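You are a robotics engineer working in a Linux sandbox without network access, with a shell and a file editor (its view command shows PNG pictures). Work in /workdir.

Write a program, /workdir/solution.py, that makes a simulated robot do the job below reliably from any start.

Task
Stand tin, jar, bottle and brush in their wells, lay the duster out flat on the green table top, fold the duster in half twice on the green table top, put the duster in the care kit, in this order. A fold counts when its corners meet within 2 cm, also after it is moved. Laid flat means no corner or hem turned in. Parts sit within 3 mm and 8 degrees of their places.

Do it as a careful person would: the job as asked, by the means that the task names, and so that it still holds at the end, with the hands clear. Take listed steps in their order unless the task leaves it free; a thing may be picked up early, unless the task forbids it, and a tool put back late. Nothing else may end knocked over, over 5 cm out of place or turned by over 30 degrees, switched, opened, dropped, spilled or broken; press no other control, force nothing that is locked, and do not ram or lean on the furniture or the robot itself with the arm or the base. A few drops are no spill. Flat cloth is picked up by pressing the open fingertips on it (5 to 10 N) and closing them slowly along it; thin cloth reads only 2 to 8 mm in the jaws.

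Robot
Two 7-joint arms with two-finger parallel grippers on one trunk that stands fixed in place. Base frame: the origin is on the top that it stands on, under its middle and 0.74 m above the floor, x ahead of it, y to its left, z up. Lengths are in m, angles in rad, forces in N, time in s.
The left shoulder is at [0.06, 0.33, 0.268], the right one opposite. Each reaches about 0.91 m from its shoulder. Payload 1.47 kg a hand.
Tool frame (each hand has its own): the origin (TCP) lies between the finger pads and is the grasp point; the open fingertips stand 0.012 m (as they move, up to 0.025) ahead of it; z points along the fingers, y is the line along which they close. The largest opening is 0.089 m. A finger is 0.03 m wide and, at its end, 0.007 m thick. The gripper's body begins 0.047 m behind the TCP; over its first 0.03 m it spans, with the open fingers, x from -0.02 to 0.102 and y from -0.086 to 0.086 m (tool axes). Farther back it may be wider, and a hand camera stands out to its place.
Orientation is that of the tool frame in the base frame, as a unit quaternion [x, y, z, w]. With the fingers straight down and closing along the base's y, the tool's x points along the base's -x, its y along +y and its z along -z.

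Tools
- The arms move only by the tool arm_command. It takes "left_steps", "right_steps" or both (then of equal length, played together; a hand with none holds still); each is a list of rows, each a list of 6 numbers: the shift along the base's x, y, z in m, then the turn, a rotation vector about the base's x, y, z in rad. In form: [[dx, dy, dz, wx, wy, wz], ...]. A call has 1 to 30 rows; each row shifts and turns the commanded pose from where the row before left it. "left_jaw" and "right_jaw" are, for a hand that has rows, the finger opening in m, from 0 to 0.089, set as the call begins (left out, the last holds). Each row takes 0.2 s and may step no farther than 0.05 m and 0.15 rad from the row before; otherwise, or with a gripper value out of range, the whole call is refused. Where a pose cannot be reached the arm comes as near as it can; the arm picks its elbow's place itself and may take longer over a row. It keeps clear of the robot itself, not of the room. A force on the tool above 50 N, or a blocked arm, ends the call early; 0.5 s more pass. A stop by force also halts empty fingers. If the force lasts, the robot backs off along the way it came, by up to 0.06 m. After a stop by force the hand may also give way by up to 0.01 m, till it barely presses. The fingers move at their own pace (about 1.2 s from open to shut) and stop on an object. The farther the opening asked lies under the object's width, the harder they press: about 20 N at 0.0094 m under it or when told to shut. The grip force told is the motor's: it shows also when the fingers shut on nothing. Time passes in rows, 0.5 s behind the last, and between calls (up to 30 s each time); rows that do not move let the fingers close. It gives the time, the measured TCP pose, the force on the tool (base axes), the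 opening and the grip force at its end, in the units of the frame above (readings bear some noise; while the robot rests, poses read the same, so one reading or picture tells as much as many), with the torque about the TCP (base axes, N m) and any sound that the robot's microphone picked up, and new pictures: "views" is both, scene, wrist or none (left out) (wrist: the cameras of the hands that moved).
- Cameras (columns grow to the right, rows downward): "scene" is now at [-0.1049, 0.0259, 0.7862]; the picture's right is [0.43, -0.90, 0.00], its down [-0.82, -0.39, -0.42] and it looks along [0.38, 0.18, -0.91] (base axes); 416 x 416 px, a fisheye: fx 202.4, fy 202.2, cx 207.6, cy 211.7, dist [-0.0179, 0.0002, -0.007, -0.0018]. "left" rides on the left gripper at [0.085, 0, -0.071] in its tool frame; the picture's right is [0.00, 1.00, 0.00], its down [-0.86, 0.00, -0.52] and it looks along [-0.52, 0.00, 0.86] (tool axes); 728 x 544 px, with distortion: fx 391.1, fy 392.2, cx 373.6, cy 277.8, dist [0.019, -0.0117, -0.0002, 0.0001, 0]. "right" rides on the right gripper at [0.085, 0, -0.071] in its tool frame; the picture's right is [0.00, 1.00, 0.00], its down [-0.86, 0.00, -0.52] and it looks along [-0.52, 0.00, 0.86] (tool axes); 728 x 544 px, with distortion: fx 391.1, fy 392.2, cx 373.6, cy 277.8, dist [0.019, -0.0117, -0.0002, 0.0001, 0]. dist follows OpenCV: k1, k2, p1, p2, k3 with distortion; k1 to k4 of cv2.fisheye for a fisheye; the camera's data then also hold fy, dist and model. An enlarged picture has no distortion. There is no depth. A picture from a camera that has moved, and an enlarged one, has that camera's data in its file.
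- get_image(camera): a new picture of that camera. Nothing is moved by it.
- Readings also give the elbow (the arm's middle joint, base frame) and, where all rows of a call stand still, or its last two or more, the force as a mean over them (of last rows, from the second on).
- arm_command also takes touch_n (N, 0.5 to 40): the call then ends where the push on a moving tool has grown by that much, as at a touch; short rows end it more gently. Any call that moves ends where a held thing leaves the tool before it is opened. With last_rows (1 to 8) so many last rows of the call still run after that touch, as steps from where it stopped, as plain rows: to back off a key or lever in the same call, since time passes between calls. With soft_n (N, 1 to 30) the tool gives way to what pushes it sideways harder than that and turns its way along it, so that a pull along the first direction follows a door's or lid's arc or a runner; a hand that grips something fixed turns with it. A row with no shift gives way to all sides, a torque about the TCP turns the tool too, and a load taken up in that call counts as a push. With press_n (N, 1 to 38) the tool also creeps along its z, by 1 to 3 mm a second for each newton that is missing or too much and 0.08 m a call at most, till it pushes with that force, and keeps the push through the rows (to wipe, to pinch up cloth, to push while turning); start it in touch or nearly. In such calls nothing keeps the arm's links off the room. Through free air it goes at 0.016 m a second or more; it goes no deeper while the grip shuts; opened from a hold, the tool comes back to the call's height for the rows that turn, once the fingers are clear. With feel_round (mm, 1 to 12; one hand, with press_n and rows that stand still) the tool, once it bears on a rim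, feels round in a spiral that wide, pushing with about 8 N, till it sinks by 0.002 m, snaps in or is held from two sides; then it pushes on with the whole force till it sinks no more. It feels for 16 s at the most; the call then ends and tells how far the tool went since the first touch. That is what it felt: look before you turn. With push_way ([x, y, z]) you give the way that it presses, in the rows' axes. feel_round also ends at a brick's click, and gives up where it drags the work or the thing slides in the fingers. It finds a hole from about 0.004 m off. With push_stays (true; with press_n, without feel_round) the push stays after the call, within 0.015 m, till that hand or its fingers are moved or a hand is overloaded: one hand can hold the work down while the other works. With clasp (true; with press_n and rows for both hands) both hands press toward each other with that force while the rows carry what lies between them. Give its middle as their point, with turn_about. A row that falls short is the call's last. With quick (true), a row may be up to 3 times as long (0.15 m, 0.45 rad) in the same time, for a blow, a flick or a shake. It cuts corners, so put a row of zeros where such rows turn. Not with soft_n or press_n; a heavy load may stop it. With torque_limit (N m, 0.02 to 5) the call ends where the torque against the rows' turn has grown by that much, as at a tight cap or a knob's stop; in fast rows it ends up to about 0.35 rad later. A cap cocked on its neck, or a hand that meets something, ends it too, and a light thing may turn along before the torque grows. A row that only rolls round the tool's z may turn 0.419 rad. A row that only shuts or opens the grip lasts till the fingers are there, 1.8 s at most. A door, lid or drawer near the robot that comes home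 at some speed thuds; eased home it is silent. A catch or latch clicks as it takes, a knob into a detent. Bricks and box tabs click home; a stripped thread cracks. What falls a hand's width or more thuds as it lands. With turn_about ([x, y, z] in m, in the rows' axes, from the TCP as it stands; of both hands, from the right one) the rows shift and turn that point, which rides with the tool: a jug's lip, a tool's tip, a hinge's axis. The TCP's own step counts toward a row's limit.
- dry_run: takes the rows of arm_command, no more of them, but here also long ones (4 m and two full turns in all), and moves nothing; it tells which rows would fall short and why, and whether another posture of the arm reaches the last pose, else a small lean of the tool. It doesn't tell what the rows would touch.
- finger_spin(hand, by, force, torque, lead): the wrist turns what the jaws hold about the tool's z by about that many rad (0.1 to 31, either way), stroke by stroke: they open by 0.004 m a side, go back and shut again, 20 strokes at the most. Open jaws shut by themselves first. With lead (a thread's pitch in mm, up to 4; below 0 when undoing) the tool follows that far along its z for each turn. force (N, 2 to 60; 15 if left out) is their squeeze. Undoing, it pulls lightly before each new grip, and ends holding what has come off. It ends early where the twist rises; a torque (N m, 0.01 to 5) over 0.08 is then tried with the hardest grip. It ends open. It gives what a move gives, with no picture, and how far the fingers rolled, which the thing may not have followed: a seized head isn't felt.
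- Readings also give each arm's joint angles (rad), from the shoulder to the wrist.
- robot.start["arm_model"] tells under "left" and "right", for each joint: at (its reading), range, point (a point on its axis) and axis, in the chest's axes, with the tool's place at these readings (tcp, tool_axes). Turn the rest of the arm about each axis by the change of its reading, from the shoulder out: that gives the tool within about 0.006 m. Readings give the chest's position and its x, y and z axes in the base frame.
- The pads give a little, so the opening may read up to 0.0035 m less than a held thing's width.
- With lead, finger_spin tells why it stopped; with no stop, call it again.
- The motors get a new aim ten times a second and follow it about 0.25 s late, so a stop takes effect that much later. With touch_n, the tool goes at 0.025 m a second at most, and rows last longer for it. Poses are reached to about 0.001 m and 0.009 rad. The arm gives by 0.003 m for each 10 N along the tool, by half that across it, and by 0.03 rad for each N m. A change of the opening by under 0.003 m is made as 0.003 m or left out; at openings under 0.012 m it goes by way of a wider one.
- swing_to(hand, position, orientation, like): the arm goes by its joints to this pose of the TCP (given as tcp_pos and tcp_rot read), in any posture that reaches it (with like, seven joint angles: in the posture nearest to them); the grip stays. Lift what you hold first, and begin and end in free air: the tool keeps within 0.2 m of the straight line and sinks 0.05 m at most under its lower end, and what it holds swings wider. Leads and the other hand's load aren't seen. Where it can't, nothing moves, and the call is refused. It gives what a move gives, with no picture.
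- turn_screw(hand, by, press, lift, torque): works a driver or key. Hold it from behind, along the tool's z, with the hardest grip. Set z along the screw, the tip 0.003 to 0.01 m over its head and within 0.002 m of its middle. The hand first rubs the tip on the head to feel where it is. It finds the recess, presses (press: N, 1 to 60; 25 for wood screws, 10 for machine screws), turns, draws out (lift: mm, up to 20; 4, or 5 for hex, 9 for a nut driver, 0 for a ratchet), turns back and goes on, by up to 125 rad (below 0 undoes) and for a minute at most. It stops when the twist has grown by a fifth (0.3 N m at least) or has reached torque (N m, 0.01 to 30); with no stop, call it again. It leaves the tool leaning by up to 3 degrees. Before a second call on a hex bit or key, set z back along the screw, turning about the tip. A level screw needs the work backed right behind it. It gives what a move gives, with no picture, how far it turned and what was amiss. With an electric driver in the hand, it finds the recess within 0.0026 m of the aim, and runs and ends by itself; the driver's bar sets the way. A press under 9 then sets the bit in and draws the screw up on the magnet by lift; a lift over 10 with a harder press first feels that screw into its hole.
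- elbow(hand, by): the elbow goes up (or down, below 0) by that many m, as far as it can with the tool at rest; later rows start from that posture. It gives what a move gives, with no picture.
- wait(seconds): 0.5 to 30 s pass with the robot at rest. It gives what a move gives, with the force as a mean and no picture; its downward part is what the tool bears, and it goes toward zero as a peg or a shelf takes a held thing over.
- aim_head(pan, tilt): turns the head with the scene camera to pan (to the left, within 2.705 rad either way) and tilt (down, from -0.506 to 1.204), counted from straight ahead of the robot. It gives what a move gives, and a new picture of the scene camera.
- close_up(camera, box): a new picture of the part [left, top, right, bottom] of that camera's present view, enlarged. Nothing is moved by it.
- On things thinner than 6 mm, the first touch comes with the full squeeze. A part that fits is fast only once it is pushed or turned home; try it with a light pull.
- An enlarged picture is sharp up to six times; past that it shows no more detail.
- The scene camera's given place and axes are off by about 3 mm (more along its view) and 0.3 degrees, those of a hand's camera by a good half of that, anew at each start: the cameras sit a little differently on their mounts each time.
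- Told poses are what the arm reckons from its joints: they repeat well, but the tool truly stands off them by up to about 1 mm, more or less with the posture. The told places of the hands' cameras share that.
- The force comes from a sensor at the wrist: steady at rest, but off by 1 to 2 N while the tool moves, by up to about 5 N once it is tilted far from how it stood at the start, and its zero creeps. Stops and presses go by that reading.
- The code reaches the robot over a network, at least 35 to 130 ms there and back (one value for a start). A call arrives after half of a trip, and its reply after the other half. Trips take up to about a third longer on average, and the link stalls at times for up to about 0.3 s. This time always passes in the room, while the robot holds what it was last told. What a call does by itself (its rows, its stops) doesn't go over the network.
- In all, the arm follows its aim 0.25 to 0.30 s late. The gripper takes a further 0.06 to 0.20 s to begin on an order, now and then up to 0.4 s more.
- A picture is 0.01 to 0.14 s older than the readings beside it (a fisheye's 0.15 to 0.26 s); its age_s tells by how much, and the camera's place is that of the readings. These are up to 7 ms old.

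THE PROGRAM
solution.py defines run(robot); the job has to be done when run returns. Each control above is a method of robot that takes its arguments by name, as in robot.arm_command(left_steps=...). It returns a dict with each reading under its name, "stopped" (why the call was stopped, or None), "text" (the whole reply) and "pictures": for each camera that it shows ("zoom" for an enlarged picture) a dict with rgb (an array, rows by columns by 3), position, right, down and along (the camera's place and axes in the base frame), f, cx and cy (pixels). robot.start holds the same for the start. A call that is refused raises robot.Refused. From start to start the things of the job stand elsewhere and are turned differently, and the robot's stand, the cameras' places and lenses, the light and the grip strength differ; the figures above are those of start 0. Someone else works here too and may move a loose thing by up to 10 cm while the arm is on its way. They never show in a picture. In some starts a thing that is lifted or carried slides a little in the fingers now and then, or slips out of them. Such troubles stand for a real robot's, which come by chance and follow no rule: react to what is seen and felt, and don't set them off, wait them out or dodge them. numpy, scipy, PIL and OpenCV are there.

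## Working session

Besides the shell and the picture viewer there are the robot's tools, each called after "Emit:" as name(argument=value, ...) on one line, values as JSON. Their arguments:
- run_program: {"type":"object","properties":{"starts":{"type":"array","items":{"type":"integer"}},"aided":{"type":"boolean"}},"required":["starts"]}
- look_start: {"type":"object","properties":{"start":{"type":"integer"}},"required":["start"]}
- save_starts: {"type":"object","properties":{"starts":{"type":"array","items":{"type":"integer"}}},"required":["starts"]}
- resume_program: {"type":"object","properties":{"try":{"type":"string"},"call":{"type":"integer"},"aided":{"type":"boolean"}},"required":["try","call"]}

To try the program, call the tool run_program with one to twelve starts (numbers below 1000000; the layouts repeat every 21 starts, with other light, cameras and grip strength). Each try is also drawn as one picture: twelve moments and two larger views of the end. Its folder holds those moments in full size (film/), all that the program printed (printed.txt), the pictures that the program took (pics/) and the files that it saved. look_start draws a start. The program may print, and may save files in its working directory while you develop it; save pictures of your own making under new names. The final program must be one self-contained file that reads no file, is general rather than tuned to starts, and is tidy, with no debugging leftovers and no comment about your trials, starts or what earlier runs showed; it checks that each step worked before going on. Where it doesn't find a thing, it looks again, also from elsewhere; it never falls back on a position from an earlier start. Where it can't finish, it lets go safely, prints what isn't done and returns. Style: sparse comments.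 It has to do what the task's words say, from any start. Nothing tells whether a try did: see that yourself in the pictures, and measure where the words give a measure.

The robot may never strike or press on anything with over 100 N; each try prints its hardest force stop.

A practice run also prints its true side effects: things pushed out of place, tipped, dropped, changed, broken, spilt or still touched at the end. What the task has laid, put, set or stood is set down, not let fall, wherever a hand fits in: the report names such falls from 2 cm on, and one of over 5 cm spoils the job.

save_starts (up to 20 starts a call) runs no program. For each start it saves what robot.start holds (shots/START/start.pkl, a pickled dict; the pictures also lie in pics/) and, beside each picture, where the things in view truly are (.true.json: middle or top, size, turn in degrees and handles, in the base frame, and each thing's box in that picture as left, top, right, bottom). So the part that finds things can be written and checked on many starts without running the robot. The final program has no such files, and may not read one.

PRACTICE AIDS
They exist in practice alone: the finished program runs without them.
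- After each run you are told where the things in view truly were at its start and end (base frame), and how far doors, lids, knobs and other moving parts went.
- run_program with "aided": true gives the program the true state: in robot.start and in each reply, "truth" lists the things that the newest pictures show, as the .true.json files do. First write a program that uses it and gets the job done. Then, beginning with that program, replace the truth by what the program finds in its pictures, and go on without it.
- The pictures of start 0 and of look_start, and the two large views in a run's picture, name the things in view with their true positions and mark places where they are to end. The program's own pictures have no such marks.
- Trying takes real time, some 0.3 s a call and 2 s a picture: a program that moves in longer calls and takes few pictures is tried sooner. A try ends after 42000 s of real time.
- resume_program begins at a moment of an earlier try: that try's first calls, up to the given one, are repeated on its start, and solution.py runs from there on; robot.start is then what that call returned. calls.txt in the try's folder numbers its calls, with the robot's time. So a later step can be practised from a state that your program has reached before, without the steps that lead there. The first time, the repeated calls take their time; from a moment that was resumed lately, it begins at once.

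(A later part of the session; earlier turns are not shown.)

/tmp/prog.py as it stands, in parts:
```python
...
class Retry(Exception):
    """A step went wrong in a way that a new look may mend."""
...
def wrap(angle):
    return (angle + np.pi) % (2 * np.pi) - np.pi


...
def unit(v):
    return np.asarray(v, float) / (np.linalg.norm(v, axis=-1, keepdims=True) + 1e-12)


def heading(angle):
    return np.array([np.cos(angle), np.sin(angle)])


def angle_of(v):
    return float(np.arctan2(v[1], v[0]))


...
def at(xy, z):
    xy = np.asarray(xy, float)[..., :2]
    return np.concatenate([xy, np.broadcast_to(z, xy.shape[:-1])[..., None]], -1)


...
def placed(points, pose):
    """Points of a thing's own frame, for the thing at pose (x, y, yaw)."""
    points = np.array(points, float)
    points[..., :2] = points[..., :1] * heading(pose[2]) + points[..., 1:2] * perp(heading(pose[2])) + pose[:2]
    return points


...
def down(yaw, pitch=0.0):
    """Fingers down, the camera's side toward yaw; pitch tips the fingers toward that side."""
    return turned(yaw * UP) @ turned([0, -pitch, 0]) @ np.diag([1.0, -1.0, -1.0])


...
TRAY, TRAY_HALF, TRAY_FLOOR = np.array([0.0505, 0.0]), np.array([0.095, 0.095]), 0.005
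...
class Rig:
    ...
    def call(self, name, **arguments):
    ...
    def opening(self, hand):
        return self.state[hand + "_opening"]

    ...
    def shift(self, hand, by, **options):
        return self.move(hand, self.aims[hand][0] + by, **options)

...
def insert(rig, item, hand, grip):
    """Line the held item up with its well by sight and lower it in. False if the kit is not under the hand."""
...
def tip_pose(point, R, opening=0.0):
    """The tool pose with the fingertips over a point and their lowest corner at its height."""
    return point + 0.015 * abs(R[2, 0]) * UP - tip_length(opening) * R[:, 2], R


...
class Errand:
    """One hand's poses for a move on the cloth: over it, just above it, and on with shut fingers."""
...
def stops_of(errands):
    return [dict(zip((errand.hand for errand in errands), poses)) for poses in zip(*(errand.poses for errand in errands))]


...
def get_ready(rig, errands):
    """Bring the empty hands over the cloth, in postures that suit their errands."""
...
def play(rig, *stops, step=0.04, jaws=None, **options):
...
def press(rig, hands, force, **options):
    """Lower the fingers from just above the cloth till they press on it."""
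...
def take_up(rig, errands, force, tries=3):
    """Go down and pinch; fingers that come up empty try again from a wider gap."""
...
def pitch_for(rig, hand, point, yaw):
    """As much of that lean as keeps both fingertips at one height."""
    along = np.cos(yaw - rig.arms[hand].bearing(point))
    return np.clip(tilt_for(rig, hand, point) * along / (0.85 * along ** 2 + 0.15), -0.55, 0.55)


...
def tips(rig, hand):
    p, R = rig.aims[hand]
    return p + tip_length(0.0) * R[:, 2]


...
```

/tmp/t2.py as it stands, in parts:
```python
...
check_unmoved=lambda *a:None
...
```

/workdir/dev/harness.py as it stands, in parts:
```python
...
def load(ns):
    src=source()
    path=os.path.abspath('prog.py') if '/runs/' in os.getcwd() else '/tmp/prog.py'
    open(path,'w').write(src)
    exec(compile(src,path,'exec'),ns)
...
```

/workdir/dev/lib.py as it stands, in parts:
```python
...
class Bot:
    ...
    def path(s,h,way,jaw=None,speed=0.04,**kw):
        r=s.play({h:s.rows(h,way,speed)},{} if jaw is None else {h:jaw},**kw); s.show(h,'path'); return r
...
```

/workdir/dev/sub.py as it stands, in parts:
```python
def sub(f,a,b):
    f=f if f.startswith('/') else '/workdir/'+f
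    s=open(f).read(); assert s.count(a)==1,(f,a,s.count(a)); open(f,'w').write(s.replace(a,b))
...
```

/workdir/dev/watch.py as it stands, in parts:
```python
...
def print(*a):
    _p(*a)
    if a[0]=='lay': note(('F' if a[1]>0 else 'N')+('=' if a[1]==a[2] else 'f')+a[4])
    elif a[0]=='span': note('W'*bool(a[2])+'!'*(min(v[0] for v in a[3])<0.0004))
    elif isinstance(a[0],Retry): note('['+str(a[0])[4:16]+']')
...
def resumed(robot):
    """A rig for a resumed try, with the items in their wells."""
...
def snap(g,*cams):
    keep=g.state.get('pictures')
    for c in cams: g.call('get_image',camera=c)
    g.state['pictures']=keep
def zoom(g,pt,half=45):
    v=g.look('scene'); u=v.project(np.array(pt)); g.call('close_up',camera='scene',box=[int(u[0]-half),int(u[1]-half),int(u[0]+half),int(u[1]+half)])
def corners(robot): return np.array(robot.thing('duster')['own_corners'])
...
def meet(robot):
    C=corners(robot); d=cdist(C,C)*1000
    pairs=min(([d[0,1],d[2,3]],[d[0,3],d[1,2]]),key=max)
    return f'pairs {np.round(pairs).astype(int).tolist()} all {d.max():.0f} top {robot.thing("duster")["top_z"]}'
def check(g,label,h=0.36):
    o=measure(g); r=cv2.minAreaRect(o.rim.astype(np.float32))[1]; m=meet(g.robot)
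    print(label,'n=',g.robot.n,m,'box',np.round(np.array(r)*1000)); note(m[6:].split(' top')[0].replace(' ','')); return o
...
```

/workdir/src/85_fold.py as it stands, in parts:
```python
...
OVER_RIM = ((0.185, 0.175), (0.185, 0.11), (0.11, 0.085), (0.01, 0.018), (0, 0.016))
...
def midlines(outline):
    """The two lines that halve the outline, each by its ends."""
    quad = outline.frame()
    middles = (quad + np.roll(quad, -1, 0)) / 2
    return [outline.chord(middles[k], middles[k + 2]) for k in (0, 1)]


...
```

```bash
cd /workdir; cat src/85_fold.py; for f in dev/watch.py dev/full.py dev/x2.py dev/x3.py dev/smoke.py dev/harness.py dev/l.sh; do echo "=== $f"; cat $f; done; cat /tmp/t2.py
```

```text
# ---------------------------------------------------------------- folding and packing

# Ways of the fingertips that lay hanging cloth down, as (distance before the end, height).
LANDING = ((0.2, 0.16), (0.2, 0.142), (0.12, 0.115), (0.01, 0.011), (0, 0.009))
SHORT_LANDING = ((0.18, 0.145), (0.18, 0.125), (0.1, 0.098), (0.01, 0.013), (0, 0.011))
OVER_RIM = ((0.185, 0.175), (0.185, 0.11), (0.11, 0.085), (0.01, 0.018), (0, 0.016))


class Sling:
    """Two hands that pinch the cloth up at the ends of a line and carry it, hanging from that line."""

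    def __init__(self, rig, left, right, top, jaw):
        self.rig, self.top, self.jaw = rig, top, jaw
        self.centre, self.span, self.yaw = (left + right) / 2, norm(left - right) - 0.036, angle_of(left - right)

    def pitches(self, centre, yaw):
        """Leans that suit the reach there and keep the wrists apart."""
        outs = [SIGN[hand] * heading(yaw) for hand in HANDS]
        pitches = np.array([pitch_for(self.rig, hand, at(centre + self.span / 2 * out, 0.0), angle_of(out))
                            for hand, out in zip(HANDS, outs)])
        return pitches - max(0.0, pitches.sum() + 5 * (0.15 - self.span)) / 2

    def errands(self, pitches, stops):
        """Over the cloth, down to it, and on through these stops (centre, yaw, height) as one rigid pair."""
        def pose(sign, pitch, centre, yaw, z, opening=0.0):
            out = sign * heading(yaw)
            return tip_pose(at(centre + (self.span / 2 - 0.001 * (not opening)) * out, z), down(angle_of(out), pitch), opening)

        stops = [(self.centre, self.yaw, *level) for level in ((0.06, self.jaw), (self.top, self.jaw), (0.04,))] + stops
        return [Errand(self.rig, hand, [pose(SIGN[hand], pitch, *stop) for stop in stops], self.jaw, True)
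                for hand, pitch in zip(HANDS, pitches)]

    def plan(self, end, way, landing, clear=0.16):
        """Errands that draw the cloth down along a way to an end, or None if the arms cannot play them."""
        yaw, start = angle_of(perp(way) * np.sign(way[0])), end - landing[0][0] * way
        turn = wrap(yaw - self.yaw)
        stops = [(self.centre + t * (start - self.centre), self.yaw + t * turn, clear)
                 for t in np.linspace(0, 1, 2 + int(abs(turn) / 0.2))]
        stops += [(end - t * way, yaw, z) for t, z in landing + ((-0.025, 0.03),)]
        first, last = self.pitches(self.centre, self.yaw), self.pitches(end, yaw)
        options = (self.errands(first + t * (last - first), stops) for t in (0.0, 0.5, 1.0)[:1 + 2 * (norm(last - first) > 0.05)])
        return next((errands for errands in options if rehearse(self.rig, errands)), None)


def slings(rig, ends, top, jaw):
    ends = sorted(ends, key=lambda point: -point[1])
    return [Sling(rig, *ends[::order], top, jaw) for order in (1, -1) if order > 0 or abs(unit(ends[0] - ends[1])[1]) < 0.6]


def midlines(outline):
    """The two lines that halve the outline, each by its ends."""
    quad = outline.frame()
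    middles = (quad + np.roll(quad, -1, 0)) / 2
    return [outline.chord(middles[k], middles[k + 2]) for k in (0, 1)]


def beside_kit(rig, x, way, half, least):
    """Where to end a landing along a way, for cloth of this half width to come to lie around x, clear of the kit."""
    swept = np.array([t * way + s * perp(way) for t in np.linspace(-0.22, 0.03, 9) for s in np.linspace(-half, half, 9)])
    ends = (np.array([x, y]) + 0.06 * way for y in np.arange(least, 0.6, 0.005))
    return next(end for end in ends if not box(KIT_HALF + 0.015)(local(end + swept, rig.kit)).any())


def tip_over(rig, way, reach):
    """Open the fingers and tip the ridge that they held over, the way they went."""
    sweep = ((0, 0), (0, 0), (0.25, 0.002), (0.5, 0.005), (0.75, 0.01), (1, 0.02), (1, 0.05), (1, 0.1))
    rig.glide({hand: [(rig.aims[hand][0] + at(t * reach * way, z), rig.aims[hand][1]) for t, z in sweep] for hand in HANDS},
              {hand: 0.03 for hand in HANDS})


def hang_and_lay(rig, errands, outline, way, force, reach):
    """False if the hands cannot get at the cloth."""
    if not errands or not get_ready(rig, errands):
        return False
    check_unmoved(rig, HANDS[:1], outline)
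    take_up(rig, errands, force, tries=2)
    if play(rig, *stops_of(errands)[3:-1], step=0.02)["stopped"]:
        raise Retry("the duster slipped from the fingers")
    rig.cloth = np.mean([tips(rig, hand)[:2] for hand in HANDS], 0)[None] - 0.055 * way
    tip_over(rig, way, reach)
    return True


def second_folds(rig, ends):
    for sling, sense in itertools.product(slings(rig, ends, 0.011, 0.075), (1, -1)):
        way = np.array([sense, 0.0])
        yield sling.plan(beside_kit(rig, 0.42, way, SIDE / 4, 0.06), way, SHORT_LANDING, 0.145), way


def fold_once(rig, outline):
    """Lift the flat cloth by the ends of its middle line and lay it down aslant, where both hands reach across it."""
    lines = sorted(midlines(outline), key=lambda ends: abs(ends[0, 0] - ends[1, 0]))
    for ends, slant, sense, back in itertools.product(lines, (-0.75, -0.55, -0.9, -0.35, 0.9), (-1, 1), (0.175, 0.23)):
        way = sense * heading(slant)
        end = beside_kit(rig, rig.table[1] - back, way, SIDE / 2, 0.1)
        if any(errands for errands, _ in second_folds(rig, [end + 0.015 * way, end - 0.13 * way])) and any(
                hang_and_lay(rig, sling.plan(end, way, LANDING), outline, way, 5, 0.025) for sling in slings(rig, ends, 0.008, 0.04)):
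            return way
    raise Retry("the hands cannot get at the duster's middle line")


def fold_again(rig, outline):
    """The same across the strip; gives the way to the new spine."""
    for errands, way in second_folds(rig, min(midlines(outline), key=lambda ends: norm(ends[0] - ends[1]))):
        if hang_and_lay(rig, errands, outline, way, 6, 0.035):
            return way
    raise Retry("the hands cannot get at the middle of the strip")


def pack(rig, outline, spine):
    """Lift the folded cloth by its spine and draw it in over the tray's rim."""
    ends = max(midlines(outline), key=lambda ends: abs(unit(ends[1] - ends[0]) @ spine))
    back, front = sorted(ends, key=lambda point: point @ spine)
    ahead = unit(front - back)
    ends = outline.chord(front - 0.03 * ahead - 0.05 * perp(ahead), front - 0.03 * ahead) + 0.006 * ahead
    across = perp(heading(rig.kit[2])) * np.sign(perp(heading(rig.kit[2]))[0])
    for sling, way in itertools.product(slings(rig, ends, 0.014, 0.06), (across, -across)):
        if hang_and_lay(rig, sling.plan(placed(TRAY, rig.kit) + 0.055 * way, way, OVER_RIM, 0.2), outline, way, 6, 0.012):
            return
    raise Retry("the hands cannot take the duster to the kit")
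=== dev/watch.py
# wraps the cloth steps to log what they saw and chose
import pickle, os
harness.quiet(globals())
LOG=[]
def _truth(rig):
    try: return rig.robot.thing('duster')
    except Exception: return None
def _wrap():
    G=globals(); o0=G['overlook']
    def overlook(rig,*a,**k):
        o=o0(rig,*a,**k); t=_truth(rig); cam=[c for c in rig.state['pictures']][0]
        LOG.append(dict(kit=rig.kit,table=rig.table,mask=np.packbits(o.mask),grid=(o.grid[0,0],o.mask.shape),pic=f'rec/{rig.robot.n:03d}_{cam}.png',n=rig.robot.n,rim=o.rim,area=o.area,corners=[(c.point,c.inward,c.quality) for c in o.corners],truth=t,marks=[],note=''))
        print(f'look n={rig.robot.n} area {o.area/SIDE**2:.3f} sides',(sides_of(o.quad())*1000).round().astype(int),t and t['lies_open'],((o.shortfalls()*1000).round(),(o.widths().min(1)*1000).round(),(o.widths().max(1)*1000).round()) if o.area>0.9*SIDE**2 else ''); save(); return o
    G['overlook']=overlook
    p0=G['pinch']
    def pinch(rig,slides,force,*a,**k):
        if LOG: LOG[-1]['marks']+=[(h,tips(rig,h)[:2]) for h in slides]
        r=p0(rig,slides,force,*a,**k); print('pinched n=',rig.robot.n,[rig.opening(h) for h in slides]); note(' '.join(f'{h[0]}{rig.opening(h)*1000:.1f}'+'w'*(rig.state[h+'_finger_force']<12) for h in slides)); return r
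    G['pinch']=pinch
    d0=G['spread']
    def spread(rig,*a):
        ok=d0(rig,*a)
        if not ok: note('x')
        return ok
    G['spread']=spread
    t0=G['tighten']
    def tighten(rig,*a):
        s=t0(rig,*a); note(f's{s*1000:.0f}'); return s
    G['tighten']=tighten
_p=print
def print(*a):
    _p(*a)
    if a[0]=='lay': note(('F' if a[1]>0 else 'N')+('=' if a[1]==a[2] else 'f')+a[4])
    elif a[0]=='span': note('W'*bool(a[2])+'!'*(min(v[0] for v in a[3])<0.0004))
    elif isinstance(a[0],Retry): note('['+str(a[0])[4:16]+']')
def note(s):
    if LOG: LOG[-1]['note']+=' '+s; save()
def save(): pickle.dump(LOG,open('log.pkl','wb'))
_wrap()
def start(robot):
    robot=harness.Spy(robot); g=Lookout(robot); return robot,g
def resumed(robot):
    """A rig for a resumed try, with the items in their wells."""
    import json
    robot,g=start(robot); robot.tag='cloth'; i=int(os.getcwd().split('start')[-1])%21
    f=pickle.load(open(f'/workdir/shots/{i}/start.pkl','rb')); st=g.state; g.state=f; g.find_table(); g.state=st
    T=json.load(open(f'/workdir/shots/{i}/pics/000_scene.true.json')); T=T if isinstance(T,list) else T.get('things',T)
    k=[t for t in T if t['name']=='care kit' and 'centre' in t][0]; g.kit=np.r_[k['centre'][:2],np.radians(k['yaw'])]
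    for it in ITEMS: g.filled.add(it.name); g.note(it,upright(placed(it.well,g.kit),g.kit[2],WELL_FLOOR))
    return robot,g
def snap(g,*cams):
    keep=g.state.get('pictures')
    for c in cams: g.call('get_image',camera=c)
    g.state['pictures']=keep
def zoom(g,pt,half=45):
    v=g.look('scene'); u=v.project(np.array(pt)); g.call('close_up',camera='scene',box=[int(u[0]-half),int(u[1]-half),int(u[0]+half),int(u[1]+half)])
def corners(robot): return np.array(robot.thing('duster')['own_corners'])
def true_pair(o,robot,which):
    C=corners(robot)[:,:2]; k=np.argsort(C[:,0]); k=k[:2] if which=='near' else k[2:] if which=='far' else which
    return [min(o.corners,key=lambda c:norm(c.point-C[i])) for i in k]
def meet(robot):
    C=corners(robot); d=cdist(C,C)*1000
    pairs=min(([d[0,1],d[2,3]],[d[0,3],d[1,2]]),key=max)
    return f'pairs {np.round(pairs).astype(int).tolist()} all {d.max():.0f} top {robot.thing("duster")["top_z"]}'
def check(g,label,h=0.36):
    o=measure(g); r=cv2.minAreaRect(o.rim.astype(np.float32))[1]; m=meet(g.robot)
    print(label,'n=',g.robot.n,m,'box',np.round(np.array(r)*1000)); note(m[6:].split(' top')[0].replace(' ','')); return o
def stage(g,label,hands):
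    snap(g,'scene'); p=np.mean([tips(g,h) for h in hands],0)
    print(label,np.round(p*1000).astype(int).tolist(),str(np.round((corners(g.robot)-at(p,0))*1000).astype(int).tolist()).replace(' ',''),(sides_of(corners(g.robot))*1000).round(),[round(float(g.aims[h][1][2,0]),2) for h in hands])
def stepwise():
    def hang_and_lay(rig,errands,outline,way,force,reach):
        if not errands or not get_ready(rig,errands): return False
        stage(rig,'over',HANDS); take_up(rig,errands,force,tries=2); stage(rig,'pinch',HANDS); S=stops_of(errands)
        play(rig,*S[3:-5],step=0.02); stage(rig,'hang',HANDS)
        play(rig,*S[-5:-1],step=0.02)
        rig.cloth=np.mean([tips(rig,h)[:2] for h in HANDS],0)[None]-0.055*way; tip_over(rig,way,reach); return True
    globals()['hang_and_lay']=hang_and_lay
def rel(g,label,pic=False,half=40):
    p=np.mean([tips(g,h) for h in HANDS],0)
    if pic: zoom(g,p*[1,1,0.5]+[-0.02,0,0],half)
    else: snap(g,'scene')
    print(label,np.round(p*1000).astype(int).tolist(),str(np.round((corners(g.robot)-at(p,0))*1000).astype(int).tolist()).replace(' ',''))
def both(g,d,step=0.02,**k):
    play(g,{h:(g.aims[h][0]+d,g.aims[h][1]) for h in HANDS},step=step,**k)
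def wzoom(g,hand,pt,half=0.03):
    v=g.look(hand); u=v.project(np.array(pt)); h=half*v.focal[0]/norm(pt-v.eye)
    g.call('close_up',camera=hand,box=[int(max(0,u[0]-h)),int(max(0,u[1]-h)),int(min(727,u[0]+h)),int(min(543,u[1]+h))])
def cs(g,label):
    snap(g,'scene'); C=corners(g.robot); print(label,str(np.round(C*1000).astype(int).tolist()).replace(' ',''),(sides_of(C)*1000).round())
def pair_stops(g,way,path):
    """rigid pair from where it is: (centre xy, z, roll)"""
    mid=np.mean([tips(g,h) for h in HANDS],0); base=g.__dict__.setdefault('base',None) or {h:(g.aims[h][0]-mid,g.aims[h][1]) for h in HANDS}; g.base=base
    S=[]
    for xy,z,roll in path:
        T=turned(at(roll*perp(way),0.0)); S.append({h:(at(np.array(xy),z)+T@base[h][0],T@base[h][1]) for h in HANDS})
    return S
def withdraw(g,jaw=0.02):
    g.glide({h:[(g.aims[h][0]-d*g.aims[h][1][:,2]+z*UP,g.aims[h][1]) for d,z in ((0,0),(0,0),(0.01,0),(0.02,0),(0.035,0),(0.06,0.01),(0.08,0.03))] for h in HANDS},{h:jaw for h in HANDS})
def wipe_in(g,y,roll=0.55,top=0.17):
    X=g.table[1]; way=np.array([-1.,0]); g.base=None
    S=pair_stops(g,way,[((X+0.015,y),top,roll),((X+0.01,y),0.06,roll),((X-0.05,y),0.03,roll),((X-0.17,y),0.016,roll),((X-0.19,y),0.012,roll)])
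    play(g,*S[:2],step=0.02); rel(g,'beyond'); play(g,*S[2:],step=0.02); rel(g,'landed'); withdraw(g); g.cloth=np.array([[X-0.13,y]])
=== dev/full.py
import sys; sys.path.insert(0,'/workdir/dev')
import harness,traceback; harness.load(globals()); exec(open('/workdir/dev/watch.py').read())
def run(robot):
    robot,g=start(robot); g.find_table()
    try:
        for item in ITEMS: stand(g,item)
        print('items done n=',robot.n); robot.tag='cloth'; g.berth=0.008
        flatten(g); print('FLAT n=',robot.n)
    except GiveUp as e: print('GIVEUP',e)
    except Exception: print('CRASH',traceback.format_exc()[-400:].replace('\n',' '))
=== dev/x2.py
import sys; sys.path.insert(0,'/workdir/dev')
import harness,traceback; harness.load(globals()); exec(open('/workdir/dev/watch.py').read()); stepwise()
def run(robot):
    robot,g=resumed(robot); g.berth=0.008
    try:
        g.park('right'); g.calibrate('left',g.kit[:2]+[0,0.06])
        o=measure(g); print('frame',(o.frame()*1000).round().tolist(),(corners(robot)[:,:2]*1000).round().tolist()); s=fold_once(g,o)
        o=check(g,'F1'); s=fold_again(g,o)
        o=check(g,'F2'); pack(g,o,s)
        o=check(g,'PK')
    except Exception: print('CRASH',traceback.format_exc()[-400:].replace('\n',' '))
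=== dev/x3.py
import sys; sys.path.insert(0,'/workdir/dev')
import harness,traceback; harness.load(globals()); exec(open('/workdir/dev/watch.py').read())
def run(robot):
    robot,g=resumed(robot); g.berth=0.008; g.mounts['left']=np.array([-1.5,-0.1,-0.2,-0.7,0.1,0.1])/1000
    y=0.11; N=np.array([-1.,0]); g.base=None
    def go(label,path,step=0.02):
        S=pair_stops(g,N,[((x,y),z,0) for x,z in path]); play(g,*S,step=step)
        if label: rel(g,label); print('    ',[g.opening(h) for h in HANDS],robot.thing('duster')['top_z'])
    try:
        for k in range(3):
            go('hang',[(0.43,0.145),(0.58,0.145)]); go('landed',[(0.58,0.125),(0.5,0.098),(0.41,0.013),(0.40,0.011)])
            g.set_jaws({h:0.035 for h in HANDS}); go('free',[(0.40,0.06)],0.012); wzoom(g,'right',np.array([0.40,y,0.01]),0.05)
            if k==2: break
            g.set_jaws({h:0.044 for h in HANDS}); go('',[(0.396,0.03),(0.396,0.005)],0.01)
            g.set_jaws({h:0.006 for h in HANDS},3); g.set_jaws({h:0.0 for h in HANDS},3); go('gripped',[(0.396,0.0051)]); print([g.state[h+'_finger_force'] for h in HANDS])
            go('',[(0.40,0.04)])
        g.cloth=np.array([[0.46,y]]); check(g,'F2')
    except Exception: print('CRASH',traceback.format_exc()[-400:].replace('\n',' '))
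=== dev/smoke.py
import sys; sys.path.insert(0,'/workdir/dev')
import harness,pickle,glob,time,numpy as np
src=open('/workdir/dev/fake.py').read().replace('from fit1 import *','')
harness.load(globals()); exec(src)
def outline_of(e):
    if 'mask' in e:
        o,shape=e['grid']; G=np.stack(np.meshgrid(*[np.arange(n)*CELL for n in shape],indexing='ij'),-1)+o
        return Outline(G,np.unpackbits(e['mask'])[:shape[0]*shape[1]].reshape(shape).astype(bool))
    G=plan_grid(e['rim'].mean(0),0.3,CELL); m=np.zeros(G.shape[:2],np.uint8)
    cv2.fillPoly(m,[((e['rim']-G[0,0])/CELL).round().astype(np.int32)[:,::-1]],1); return Outline(G,m>0)
def square(c,yaw,half=SIDE/2+0.002):
    G=plan_grid(c,0.25,CELL); return Outline(G,box(half)(local(G,np.r_[c,yaw])))
class Kin2(Kin):
    def out(s):
        r=super().out()
        for h in HANDS: r.update({h+'_opening':max(s.o[h],0.0015),h+'_finger_force':20,h+'_contact_force':[0,0,0]})
        return r
def kin2(i):
    g0=rig_for(i); g=Lookout(Kin2(i)); g.table,g.kit,g.things=g0.table,g0.kit,g0.things; g.berth=0.008; g.look=lambda cam:None; return g
def logs(pat): return [(int(d.split('start')[-1])%21,e) for d in sorted(glob.glob('/workdir/runs/'+pat)) for e in pickle.load(open(d+'/log.pkl','rb'))]
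def terms(g,hand,q,opening,partner):
    arm=g.arms[hand]; upper,lower,tool=arm.spheres(q,opening); moving=np.vstack([upper[5:],lower,tool]); things=list(g.things.values())
    T=dict(wall=g.table[3]-0.005-(moving[:,1]+moving[:,3]).max(),trunk=gap(moving,TRUNK)-0.015,utrunk=gap(upper[5:],TRUNK)-0.032,partner=gap(moving,partner)-0.01,
      tool_arm=gap(tool,partner[:ARM_BEADS])-0.035,arm_tool=gap(moving[:-len(tool)],partner[ARM_BEADS:])-0.035,self=gap(np.vstack([lower[3:],tool]),upper[:9])-0.01,
      slack=(arm.slack(q)-0.04)/10,far=g.table[1]+0.12-(tool[:,0]+tool[:,3]).max(),things=gap(tool,np.vstack(things))-0.004 if things else 1,
      ground=(tool[:,2]-tool[:,3]*0.9-g.ground(tool)).min()+0.002,low=(lower[:,2]-lower[:,3]).min()-0.05)
    k=min(T,key=T.get); return k,round(float(T[k]),3)
def why(g,stops,q=None,opening=0.01,start=None):
    q=dict(q or {h:g.joints(h) for h in HANDS}); paths=together(start or {h:g.aims[h] for h in stops[0]},*stops); worst=(1,)
    for n,poses in enumerate(zip(*paths.values())):
        for h,pose in zip(paths,poses):
            q[h]=g.arms[h].advance(q[h],*pose)
            if q[h] is None: return ('unreachable',h,n,pose[0].round(3),worst)
        for h in paths:
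            k,v=terms(g,h,q[h],opening,g.body(other(h),q[other(h)],opening)); worst=min(worst,(v,k,h,n,tuple(paths[h][n][0].round(3).tolist()),q[h].round(1).tolist() if k=='slack' else ''))
    return worst
def rect(c,yaw,half):
    G=plan_grid(c,0.25,CELL); return Outline(G,box(half)(local(G,np.r_[c,yaw])))
if __name__=='__main__':
    L=iter([e for i,e in logs('049_start4')][:8]+[logs('058_start4')[1][1]])
    def overlook(rig,*a):
        o=outline_of(next(L)); print('look',round(o.area/SIDE**2,2),(o.shortfalls()*1000).round()); return o
    t=time.time()
    try: flatten(kin2(4))
    except StopIteration: print('end')
    print(time.time()-t)
=== dev/harness.py
"""Loads the program from src/ and wraps the robot to log and record."""
import glob, pickle, time, sys, os
import numpy as np, cv2
np.set_printoptions(precision=4, suppress=True, linewidth=170)
def source():
    return ''.join(open(f).read() for f in sorted(glob.glob('/workdir/src/*.py')))
def load(ns):
    src=source()
    path=os.path.abspath('prog.py') if '/runs/' in os.getcwd() else '/tmp/prog.py'
    open(path,'w').write(src)
    exec(compile(src,path,'exec'),ns)
class Spy:
    def __init__(s,robot,loud=False):
        s.loud=loud; s.robot=robot; s.Refused=robot.Refused; s.start=dict(robot.start); s.n=0; s.t0=time.time(); s.tag=''; s.truth=s.start.get('truth'); s.last=s.start; s.k=0
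        if 'arm_model' not in s.start:
            s.start['arm_model']=pickle.load(open('/workdir/shots/0/start.pkl','rb'))['arm_model']
        os.makedirs('rec',exist_ok=True)
    def __getattr__(s,name):
        def f(**kw):
            try: r=getattr(s.robot,name)(**kw)
            except s.Refused as e:
                open('trace.txt','a').write(f'   REFUSED {name} {str(e)[:300]}\n'); raise
            s.n+=1; s.last={**s.last,**r}
            if r.get('truth'): s.truth=r['truth']
            extra=[l for l in r['text'].split('\n') if not l.startswith(('clock','left_','right_','chest','head','hardest','stops so','left joints','right joints'))]
            hs=[h for h in('left','right') if h+'_steps' in kw or kw.get('hand')==h]
            opts={k:(round(v,4) if isinstance(v,float) else v) for k,v in kw.items() if k not in('left_steps','right_steps','like','position','orientation','hand','box')}
            msg=f"[{s.n} t={r.get('clock')} {time.time()-s.t0:.0f}s] {name} {opts}"
            for h in hs:
                if h+'_tcp_pos' in r: msg+=f" {h[0].upper()} n={len(kw.get(h+'_steps',[]))} p={r[h+'_tcp_pos']} F={r[h+'_contact_force']} o={r[h+'_opening']}/{r[h+'_finger_force']}"
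            if extra and name not in('get_image','close_up'): msg+='\n      > '+' | '.join(extra).replace("the force on the tool changed by as much as was asked; the commanded pose now lies on the row's line, as far along as the tool got","touch")[:400]
            for c,p in r.get('pictures',{}).items():
                s.k+=1; fn=f'rec/{s.n:03d}_{c}'
                cv2.imwrite(fn+'.png',p['rgb'][...,::-1])
                pickle.dump(({k:v for k,v in p.items() if k!='rgb'},{k:v for k,v in s.last.items() if k not in('pictures','text','arm_model')},s.tag),open(fn+'.pkl','wb'))
                for t in r.get('truth',[]):
                    if t['name']=='duster' and s.tag.startswith('cloth'): msg+=f"\n      cloth {t['own_corners']} open {t['lies_open']} top {t['top_z']} "+str({k:v for k,v in t.items() if k not in('own_corners','lies_open','top_z','name','corners','centre','box')})
            (print(msg,flush=True) if s.loud else 0); open('trace.txt','a').write(msg+'\n'+''.join(f"      q{h[0]} {r.get(h+'_joint angles')}\n" for h in hs))
            return r
        return f
    def thing(s,name):
        return next(t for t in s.truth if name in t['name'])
def rec(fn):
    p,st,tag=pickle.load(open(fn[:-4]+'.pkl','rb')); p['rgb']=np.ascontiguousarray(cv2.imread(fn[:-4]+'.png')[...,::-1]); return p,st,tag
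def quiet(ns):
    def p(*a): open('trace.txt','a').write('## '+' '.join(str(x) for x in a)+'\n')
    ns['print']=p
=== dev/l.sh
grep -hE '^## .|^      > [^s]' /workdir/runs/$1*/trace.txt | cut -c4-${2:-200}
exec(open('/workdir/dev/smoke.py').read().split("if __name__")[0])
def rect(c,yaw,half):
    G=plan_grid(c,0.25,CELL); return Outline(G,box(half)(local(G,np.r_[c,yaw])))
check_unmoved=lambda *a:None
def job(i):
    g=kin2(i); t=time.time(); out=f'{i} {lane(g):.3f} '
    def mid(): return np.mean([tips(g,h)[:2] for h in HANDS],0)
    try:
        s=fold_once(g,square([g.table[1]-0.19,lane(g)],0.2*(i%3-1))); c=mid()-0.085*s; out+=f'{s.round(2)} '; view_from_above(g,c,0.36)
        s2=fold_again(g,rect(c,angle_of(s),np.array([0.073,0.145]))); c=mid()-0.085*s2; out+=f'{s2.round(1)} '; view_from_above(g,c,0.36)
        pack(g,rect(c,angle_of(s2),np.array([0.073,0.073])),s2); out+=f'{(mid()-placed(TRAY,g.kit)).round(2)}'
    except Retry as e: out+=str(e)
    return out+f' {time.time()-t:.1f}'
import multiprocessing as mp
print('\n'.join(mp.Pool().map(job,range(21))))
```

```bash
cd /workdir; ls runs | tail -15; tail -n 32 runs/083_start5/calls.txt | cut -c1-150; cat runs/083_start5/printed.txt | head -20; for d in runs/061_start*; do echo $d $(grep -h '^\[' $d/trace.txt | tail -1 | cut -c1-30) $(stat -c %y $d/trace.txt | cut -c12-19); done; nproc
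```

```text
069_start4
070_start5
071_start4
072_start3
073_start4
074_start5
075_start5
076_start5
077_start5
078_start5
079_start5
080_start5
081_start5
082_start5
083_start5
234 431.2 s get_image
235 432.2 s arm_command
236 435.8 s arm_command
237 435.9 s get_image
238 439.5 s arm_command
239 439.5 s get_image
240 440.9 s arm_command
241 441.8 s arm_command
242 442.8 s elbow
243 444.2 s arm_command
244 444.3 s get_image
245 444.3 s get_image
246 444.5 s close_up
247 445.5 s arm_command
248 447.6 s arm_command
249 449.4 s arm_command
250 451.2 s arm_command
251 452.0 s arm_command
252 452.0 s get_image
253 453.3 s arm_command
254 456.7 s arm_command
255 456.8 s get_image
256 460.2 s arm_command
257 460.3 s get_image
258 461.7 s arm_command
259 463.4 s arm_command
260 463.4 s get_image
261 463.5 s get_image
262 463.7 s close_up
263 468.2 s arm_command
264 471.8 s arm_command
265 471.9 s get_image
runs/061_start0 [493 t=1031.9 1923s] arm_comma 18:31:00
runs/061_start19 [333 t=None 1070s] get_image { 18:16:49
runs/061_start2 [352 t=None 1243s] get_image { 18:19:39
runs/061_start3 [205 t=None 687s] get_image {' 18:10:25
runs/061_start5 [172 t=None 525s] get_image {' 18:07:42
runs/061_start8 [122 t=None 183s] get_image {' 18:02:01
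2
```

```bash
cd /workdir; sed -n 218,234p runs/083_start5/calls.txt | cut -c1-150; grep -E '^\[|^##' runs/083_start5/trace.txt | head -24 | cut -c1-220
```

```text
218 402.7 s get_image
219 407.9 s arm_command
220 411.6 s arm_command
221 411.7 s get_image
222 415.3 s arm_command
223 415.4 s get_image
224 416.8 s arm_command
225 418.4 s arm_command
226 418.5 s get_image
227 418.5 s get_image
228 418.7 s close_up
229 419.9 s arm_command
230 421.9 s arm_command
231 424.3 s arm_command
232 430.3 s arm_command
233 431.2 s arm_command
234 431.2 s get_image
[1 t=411.6 20s] arm_command {} L n=15 p=[0.5803, 0.1694, 0.1706] F=[-0.1, -0.6, -0.8] o=0.0029/26.3 R n=15 p=[0.5804, 0.0532, 0.1675] F=[-0.8, 0.4, 0.2] o=0.0036/17.3
[2 t=None 21s] get_image {'camera': 'scene'}
## hang [580, 110, 145] [[5,-71,32],[3,-62,25],[-18,-67,29],[7,-56,38]]
##      [0.0029, 0.0036] 0.175
[3 t=415.3 47s] arm_command {} L n=15 p=[0.4002, 0.1694, 0.038] F=[0.5, -1.1, 2.2] o=0.0032/26.6 R n=15 p=[0.401, 0.0533, 0.0347] F=[-0.2, 0.4, 1.5] o=0.0036/17.7
[4 t=None 47s] get_image {'camera': 'scene'}
## landed [400, 110, 11] [[111,-70,2],[111,-65,1],[103,-70,1],[107,-56,3]]
##      [0.0032, 0.0036] 0.042
[5 t=416.8 55s] arm_command {'left_jaw': 0.035, 'right_jaw': 0.035} L n=1 p=[0.3993, 0.169, 0.0368] F=[-0.1, -0.4, -0.7] o=0.0353/0.1 R n=1 p=[0.4006, 0.0528, 0.0339] F=[-0.5, 0.2, 0.1] o=0.0346/0.0
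[6 t=418.4 59s] arm_command {} L n=5 p=[0.3995, 0.1691, 0.0867] F=[-0.1, -0.4, -0.7] o=0.0353/0.0 R n=5 p=[0.4007, 0.0529, 0.0823] F=[-0.9, -0.2, 0.0] o=0.0346/0.1
[7 t=None 59s] get_image {'camera': 'scene'}
## free [400, 110, 60] [[112,-70,2],[113,-65,1],[104,-70,1],[108,-55,3]]
##      [0.0353, 0.0346] 0.018
[8 t=None 60s] get_image {'camera': 'right'}
[9 t=None 61s] close_up {'camera': 'right'}
[10 t=419.9 62s] arm_command {'left_jaw': 0.044, 'right_jaw': 0.044} L n=1 p=[0.3995, 0.1692, 0.0865] F=[0.0, -0.5, -0.6] o=0.0439/0.0 R n=1 p=[0.4009, 0.0531, 0.0825] F=[-1.0, -0.3, 0.1] o=0.0436/0.0
[11 t=421.9 66s] arm_command {} L n=7 p=[0.395, 0.169, 0.0305] F=[-0.1, -0.5, -0.6] o=0.0439/0.0 R n=7 p=[0.3966, 0.0532, 0.0279] F=[-0.6, -0.1, 1.3] o=0.0436/0.4
[12 t=424.3 81s] arm_command {'left_jaw': 0.006, 'right_jaw': 0.006} L n=3 p=[0.395, 0.1691, 0.0307] F=[-0.1, -0.3, -0.4] o=0.0061/0.0 R n=3 p=[0.3969, 0.0538, 0.0283] F=[-0.5, -0.2, 3.4] o=0.0058/4.0
[13 t=430.3 120s] arm_command {'left_jaw': 0.0, 'right_jaw': 0.0} L n=3 p=[0.3949, 0.1691, 0.0307] F=[-0.2, -0.4, -0.5] o=0.0/17.7 R n=3 p=[0.3969, 0.0538, 0.0283] F=[-0.5, -0.1, 3.3] o=0.0058/3.6
[14 t=431.2 126s] arm_command {} L n=1 p=[0.3961, 0.1697, 0.031] F=[-0.1, -0.4, -0.6] o=0.0/18.3 R n=1 p=[0.3969, 0.0538, 0.0283] F=[-0.7, -0.2, 3.4] o=0.0058/4.0
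[15 t=None 126s] get_image {'camera': 'scene'}
## gripped [396, 110, 5] [[98,-93,1],[111,-83,1],[103,-86,1],[93,-81,4]]
##      [0.0, 0.0058] 0.024
## [18.3, 4.0]
```

```bash
cd /workdir; cat dev/sub.py; python - <<'E'
exec(open('/workdir/dev/sub.py').read())
f='src/85_fold.py'; s=open(f).read()
s=s[:s.index('def pack(')]+'''def packings(rig, point, ahead, jaw):
    """Errands that lift the folded cloth by a ridge behind its spine and draw it in over the tray's rim."""
    tray, found = placed(TRAY, rig.kit), []
    for hand, quarter, flip in itertools.product(HANDS, (1, 2, 3), (1, -1)):
        way, yaw = heading(rig.kit[2] + quarter * np.pi / 2), angle_of(ahead) + flip * np.pi / 2
        turn, end = wrap(angle_of(way) - angle_of(ahead)), tray + (0.07 - jaw) * way
        for turn in [turn] + [turn - 2 * np.pi * np.sign(turn)] * (abs(turn) > 2):
            leans = [pitch_for(rig, hand, at(spot, 0.0), angle) for spot, angle in ((point, yaw), (end, yaw + turn))]
            for pitch in {round(0.5 * sum(leans), 1), 0.0}:
                stops = [(point, 0, *level) for level in ((0.06, jaw), (0.014, jaw), (0.04,))]
                stops += [(point + t * (end - OVER_RIM[0][0] * way - point), t, OVER_RIM[0][1]) for t in np.linspace(0, 1, 4)]
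                stops += [(end - t * way, 1, z) for t, z in OVER_RIM[1:]] + [(end + jaw / 2 * way, 1, 0.014, jaw)]
                poses = [tip_pose(at(spot, z), down(yaw + t * turn, pitch), *opening) for spot, t, z, *opening in stops]
                found.append((abs(pitch) + 0.1 * abs(turn) + rig.chance.uniform(0, 0.1), Errand(rig, hand, poses, jaw), way))
    return [entry[1:] for entry in sorted(found, key=lambda entry: entry[0])]


def smooth_out(rig, hand, way, width):
    """Undo the pinch: press, and part the fingers with the hind one staying where it is."""
    press(rig, [hand], 4)
    for jaw in np.linspace(0, width, 4)[1:]:
        step = at((jaw - rig.opening(hand)) / 2 * way, 0.0)
        rig.call("arm_command", **{hand + "_steps": [[*step, 0, 0, 0], STILL], hand + "_jaw": jaw}, press_n=4, push_way=[0, 0, -1])
    rig.shift(hand, 0.1 * UP, step=0.015)


def pack(rig, outline, spine, jaw=0.055):
    back, front = sorted(max(midlines(outline), key=lambda ends: abs(unit(ends[1] - ends[0]) @ spine)), key=lambda end: end @ spine)
    ahead = unit(front - back)
    for errand, way in packings(rig, front - (0.012 + jaw / 2) * ahead, ahead, jaw):
        if get_ready(rig, [errand]):
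            check_unmoved(rig, [errand.hand], outline)
            take_up(rig, [errand], 6, tries=2)
            if play(rig, *stops_of([errand])[3:-1], step=0.02)["stopped"]:
                raise Retry("the duster slipped from the fingers")
            smooth_out(rig, errand.hand, way, jaw)
            rig.cloth = placed(TRAY, rig.kit)[None]
            return
    raise Retry("no hand can take the duster to the kit")
'''
s=s.replace("OVER_RIM = ((0.185, 0.175), (0.185, 0.11), (0.11, 0.085), (0.01, 0.018), (0, 0.016))","OVER_RIM = ((0.15, 0.17), (0.15, 0.095), (0.095, 0.075), (0.02, 0.02), (0, 0.016))")
open(f,'w').write(s)
E
python /tmp/t2.py
```

```text
def sub(f,a,b):
    f=f if f.startswith('/') else '/workdir/'+f
    s=open(f).read(); assert s.count(a)==1,(f,a,s.count(a)); open(f,'w').write(s.replace(a,b))
def between(f,a,b,new):
    f='/workdir/'+f; s=open(f).read(); i=s.index(a); k=s.index(b,i) if b else len(s); open(f,'w').write(s[:i]+new+s[k:])
0 0.120 [-0.85  0.52] [1. 0.] the left arm could meet the wall 7.2
1 0.132 [-0.94  0.34] [1. 0.] [0.01 0.19] 18.7
2 0.120 [-0.73  0.68] [1. 0.] [-0.03 -0.11] 4.7
3 0.120 [-0.85  0.52] [1. 0.] [-0.03  0.24] 7.6
4 0.120 [-0.73  0.68] [1. 0.] [-0.04 -0.1 ] 5.1
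5 0.180 [-0.85  0.52] [1. 0.] [-0.02  0.17] 7.2
6 0.120 [-0.73  0.68] [1. 0.] [-0.04 -0.11] 4.6
7 0.121 [-0.73  0.68] [1. 0.] [-0.02  0.25] 5.0
8 0.180 [-0.85  0.52] [1. 0.] [0.01 0.17] 9.0
9 0.120 [-0.73  0.68] [1. 0.] [-0.04 -0.11] 5.1
10 0.120 [-0.73  0.68] [1. 0.] [-0.01  0.27] 5.9
11 0.120 [-0.73  0.68] [1. 0.] [-0.04 -0.09] 5.3
12 0.157 [-0.85  0.52] [1. 0.] [-0.03  0.18] 7.4
13 0.120 [-0.73  0.68] [1. 0.] [-0.04 -0.08] 5.4
14 0.120 [-0.73  0.68] [1. 0.] [-0.03 -0.11] 5.1
15 0.120 [-0.73  0.68] [1. 0.] [-0.04 -0.11] 4.8
16 0.140 [-0.73  0.68] [1. 0.] [-0.04 -0.12] 4.9
17 0.120 [-0.85  0.52] [1. 0.] [-0.   0.2] 8.0
18 0.134 [-0.85  0.52] [1. 0.] [-0.04 -0.12] 7.3
19 0.217 [-0.85  0.52] [1. 0.] [0.02 0.15] 9.1
20 0.120 [-0.73  0.68] [1. 0.] [-0.03 -0.09] 5.0
```

```bash
cd /workdir; cat > dev/x3.py <<'E'
import sys; sys.path.insert(0,'/workdir/dev')
import harness,traceback; harness.load(globals()); exec(open('/workdir/dev/watch.py').read())
def run(robot):
    robot,g=resumed(robot); g.berth=0.008; g.mounts['left']=np.array([-1.5,-0.1,-0.2,-0.7,0.1,0.1])/1000
    try:
        g.cloth=np.array([[0.45,0.11]]); o=check(g,'F2'); spine=np.array([-1.,0]); jaw=0.055
        back, front = sorted(max(midlines(o), key=lambda ends: abs(unit(ends[1] - ends[0]) @ spine)), key=lambda end: end @ spine)
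        ahead = unit(front - back)
        for errand, way in packings(g, front - (0.012 + jaw / 2) * ahead, ahead, jaw):
            if get_ready(g, [errand]): break
        h=errand.hand; print(h,way,errand.poses[2][1][2])
        def st(l):
            p=tips(g,h); zoom(g,p*[1,1,0.6],40); print(l,robot.n,np.round(p*1000).astype(int).tolist(),str(np.round((corners(robot)-at(p,0))*1000).astype(int).tolist()).replace(' ',''),meet(robot))
        take_up(g,[errand],6,tries=2); st('pinch'); S=stops_of([errand])
        play(g,*S[3:5],step=0.02); st('lift'); play(g,*S[5:-4],step=0.02); st('hang'); play(g,*S[-4:-1],step=0.02); st('landed'); snap(g,h)
        smooth_out(g,h,way,jaw); st('free'); snap(g,h); g.cloth=placed(TRAY,g.kit)[None]; check(g,'PK')
    except Exception: print('CRASH',traceback.format_exc()[-400:].replace('\n',' '))
E
cp dev/x3.py solution.py; cat dev/zs.py dev/lshow.py
```

```text
"""zs.py cols px run: logged looks, then the zooms"""
import sys,glob; sys.path.insert(0,'/workdir/dev')
from lshow import *
px=int(sys.argv[2]); ims=[]
for r in sys.argv[3:]:
  for d in glob.glob('/workdir/runs/'+r+'*'):
    L=[(e['n'],cell(d,e,px)) for e in pickle.load(open(d+'/log.pkl','rb'))] if os.path.exists(d+'/log.pkl') else []
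    L+=[(int(f.split('/')[-1][:3]),cv2.resize(cv2.imread(f),(px,px),interpolation=cv2.INTER_AREA)) for f in glob.glob(d+'/rec/*zoom.png')]
    ims+=[im for n,im in sorted(L,key=lambda e:e[0])]
sheet(ims,int(sys.argv[1]))
"""lshow.py cols px run[:from:to]...: the logged looks as plan views"""
import sys,glob,os,pickle; sys.path.insert(0,'/workdir/dev')
from cshow import *
def cell(d,e,px,half=0.24):
    f=d+'/'+e['pic']; p,st,tag=harness.rec(f); v=View(p); rim=e['rim']
    c=(rim.min(0)+rim.max(0))/2; half=max(0.12,(rim.max(0)-rim.min(0)).max()/2+0.045); s=px/(2*half)
    G=plan_grid(c,half,0.5/s)[::-1,::-1]; im=v.pixels(p['rgb'][...,::-1].copy(),v.project(at(G,0.003))); im=cv2.resize(im,(px,px),interpolation=cv2.INTER_AREA)
    im=np.clip((im*v.gain[::-1]-40)*1.25,0,255).astype(np.uint8)
    uv=lambda q:(int(px/2-(q[1]-c[1])*s),int(px/2-(q[0]-c[0])*s))
    t=e['truth']
    if t:
        for i,q in enumerate(t['own_corners']): cv2.circle(im,uv(q),3,(255,255,0),1,cv2.LINE_AA); cv2.putText(im,str(i),(uv(q)[0]+3,uv(q)[1]+10),0,0.3,(255,255,0),1,cv2.LINE_AA)
    for pt,inw,q in e['corners']:
        if q>0.3: cv2.putText(im,f'{min(q*10,9):.0f}',tuple(np.add(uv(pt-0.016*inw),(-3,3)).tolist()),0,0.33,(255,255,255),1,cv2.LINE_AA)
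    for h,q in e['marks']: cv2.drawMarker(im,uv(q),(255,0,0) if h=='left' else (0,0,160),cv2.MARKER_CROSS,7,2)
    cv2.putText(im,f"{d.split('start')[-1]}#{e['n']} {e['area']/SIDE**2:.2f}/{t['lies_open'] if t else ''}",(2,10),0,0.35,(255,255,255),1,cv2.LINE_AA)
    cv2.putText(im,e['note'],(0,px-3),0,0.33,(255,255,255),1,cv2.LINE_AA)
    return im
def sheet(ims,cols,out='viz/m.png'):
    while len(ims)%cols: ims.append(ims[0]*0)
    cv2.imwrite(out,np.vstack([np.hstack(ims[i:i+cols]) for i in range(0,len(ims),cols)]))
if __name__=='__main__':
    ims=[]
    for a in sys.argv[3:]:
        name,*r=a.split(':'); sl=slice(*[int(x) if x else None for x in r]) if r else slice(None)
        for d in sorted(glob.glob('/workdir/runs/'+name+'*' if 'start' not in name else '/workdir/runs/'+name),key=lambda d:int(d.split('start')[-1])):
            if os.path.exists(d+'/log.pkl'): ims+=[cell(d,e,int(sys.argv[2])) for e in pickle.load(open(d+'/log.pkl','rb'))[sl]]
    sheet(ims,int(sys.argv[1]))
```

Emit:
resume_program(try="083_start5", call=228, aided=true)

```text
start 5: the program ran to its end; ended at 471 s after 35 calls; force stops 0; side effects: none; picture: runs/084_start5/film.png
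truly, at the start (base frame, m): care kit middle [0.451, -0.152, 0.015], turned 96.0 degrees; horsehair brush middle [0.203, -0.195, 0.018], turned -158.0 degrees; balm tin middle [0.214, 0.024, 0.014], turned 112.0 degrees; wax jar middle [0.287, -0.357, 0.021], turned 123.0 degrees; lotion bottle middle [0.178, -0.054, 0.042], turned 41.0 degrees; duster middle [0.343, 0.28, 0.02], its own corners [[0.384, 0.165, 0.001], [0.379, 0.273, 0.003], [0.252, 0.386, 0.001], [0.374, 0.253, 0.051]], 19% lying open; green table top top [0.25, 0.062, 0.0], turned 0.0 degrees; care kit top [0.446, -0.101, 0.005], turned 96.0 degrees
truly, at the end (base frame, m): care kit middle [0.451, -0.151, 0.015], turned 96.0 degrees; horsehair brush middle [0.46, -0.249, 0.03], turned -174.0 degrees; balm tin middle [0.522, -0.231, 0.026], turned 52.0 degrees; wax jar middle [0.395, -0.234, 0.033], turned 135.0 degrees; lotion bottle middle [0.398, -0.28, 0.054], turned 70.0 degrees; duster middle [0.496, -0.068, 0.02], its own corners [[0.612, -0.063, -0.007], [0.5, 0.063, 0.001], [0.482, -0.117, 0.006], [0.526, -0.158, 0.006]], 33% lying open; green table top top [0.25, 0.062, 0.0], turned 0.0 degrees; care kit top [0.446, -0.101, 0.005], turned 96.0 degrees
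```

```bash
cd /workdir; sh dev/l.sh 084; python dev/zs.py 4 260 084
```

```text
look n=3 area 0.267 sides [143 146 140 142] 0.25 
F2 n= 3 pairs [16, 10] all 16 top 0.018 box [151. 151.]
left [-0.9945 -0.1049] [ 0.  0. -1.]
pinched n= 10 [0.0112]
pinch 12 [409, 110, 4] [[103,-68,2],[104,-64,1],[96,-69,1],[96,-56,4]] pairs [4, 13] all 14 top 0.028
lift 15 [408, 112, 168] [[37,23,3],[41,17,1],[-21,-59,3],[7,-33,73]] pairs [7, 80] all 100 top 0.187
hang 18 [581, -87, 95] [[29,120,-12],[-74,151,1],[-64,-30,6],[20,-33,-2]] pairs [108, 84] all 207 top 0.114
landed 21 [432, -103, 16] [[184,42,-7],[73,168,1],[52,-14,6],[98,-50,6]] pairs [168, 58] all 219 top 0.049
free 30 [410, -105, 105] [[202,42,-7],[90,168,1],[72,-12,6],[116,-53,6]] pairs [169, 60] all 223 top 0.05
look n=33 area 0.332 sides [164 103 201 169] 0.33 
look n=35 area 0.349 sides [168 102 223 148] 0.33 
PK n= 35 pairs [169, 60] all 223 top 0.05 box [233. 169.]
```

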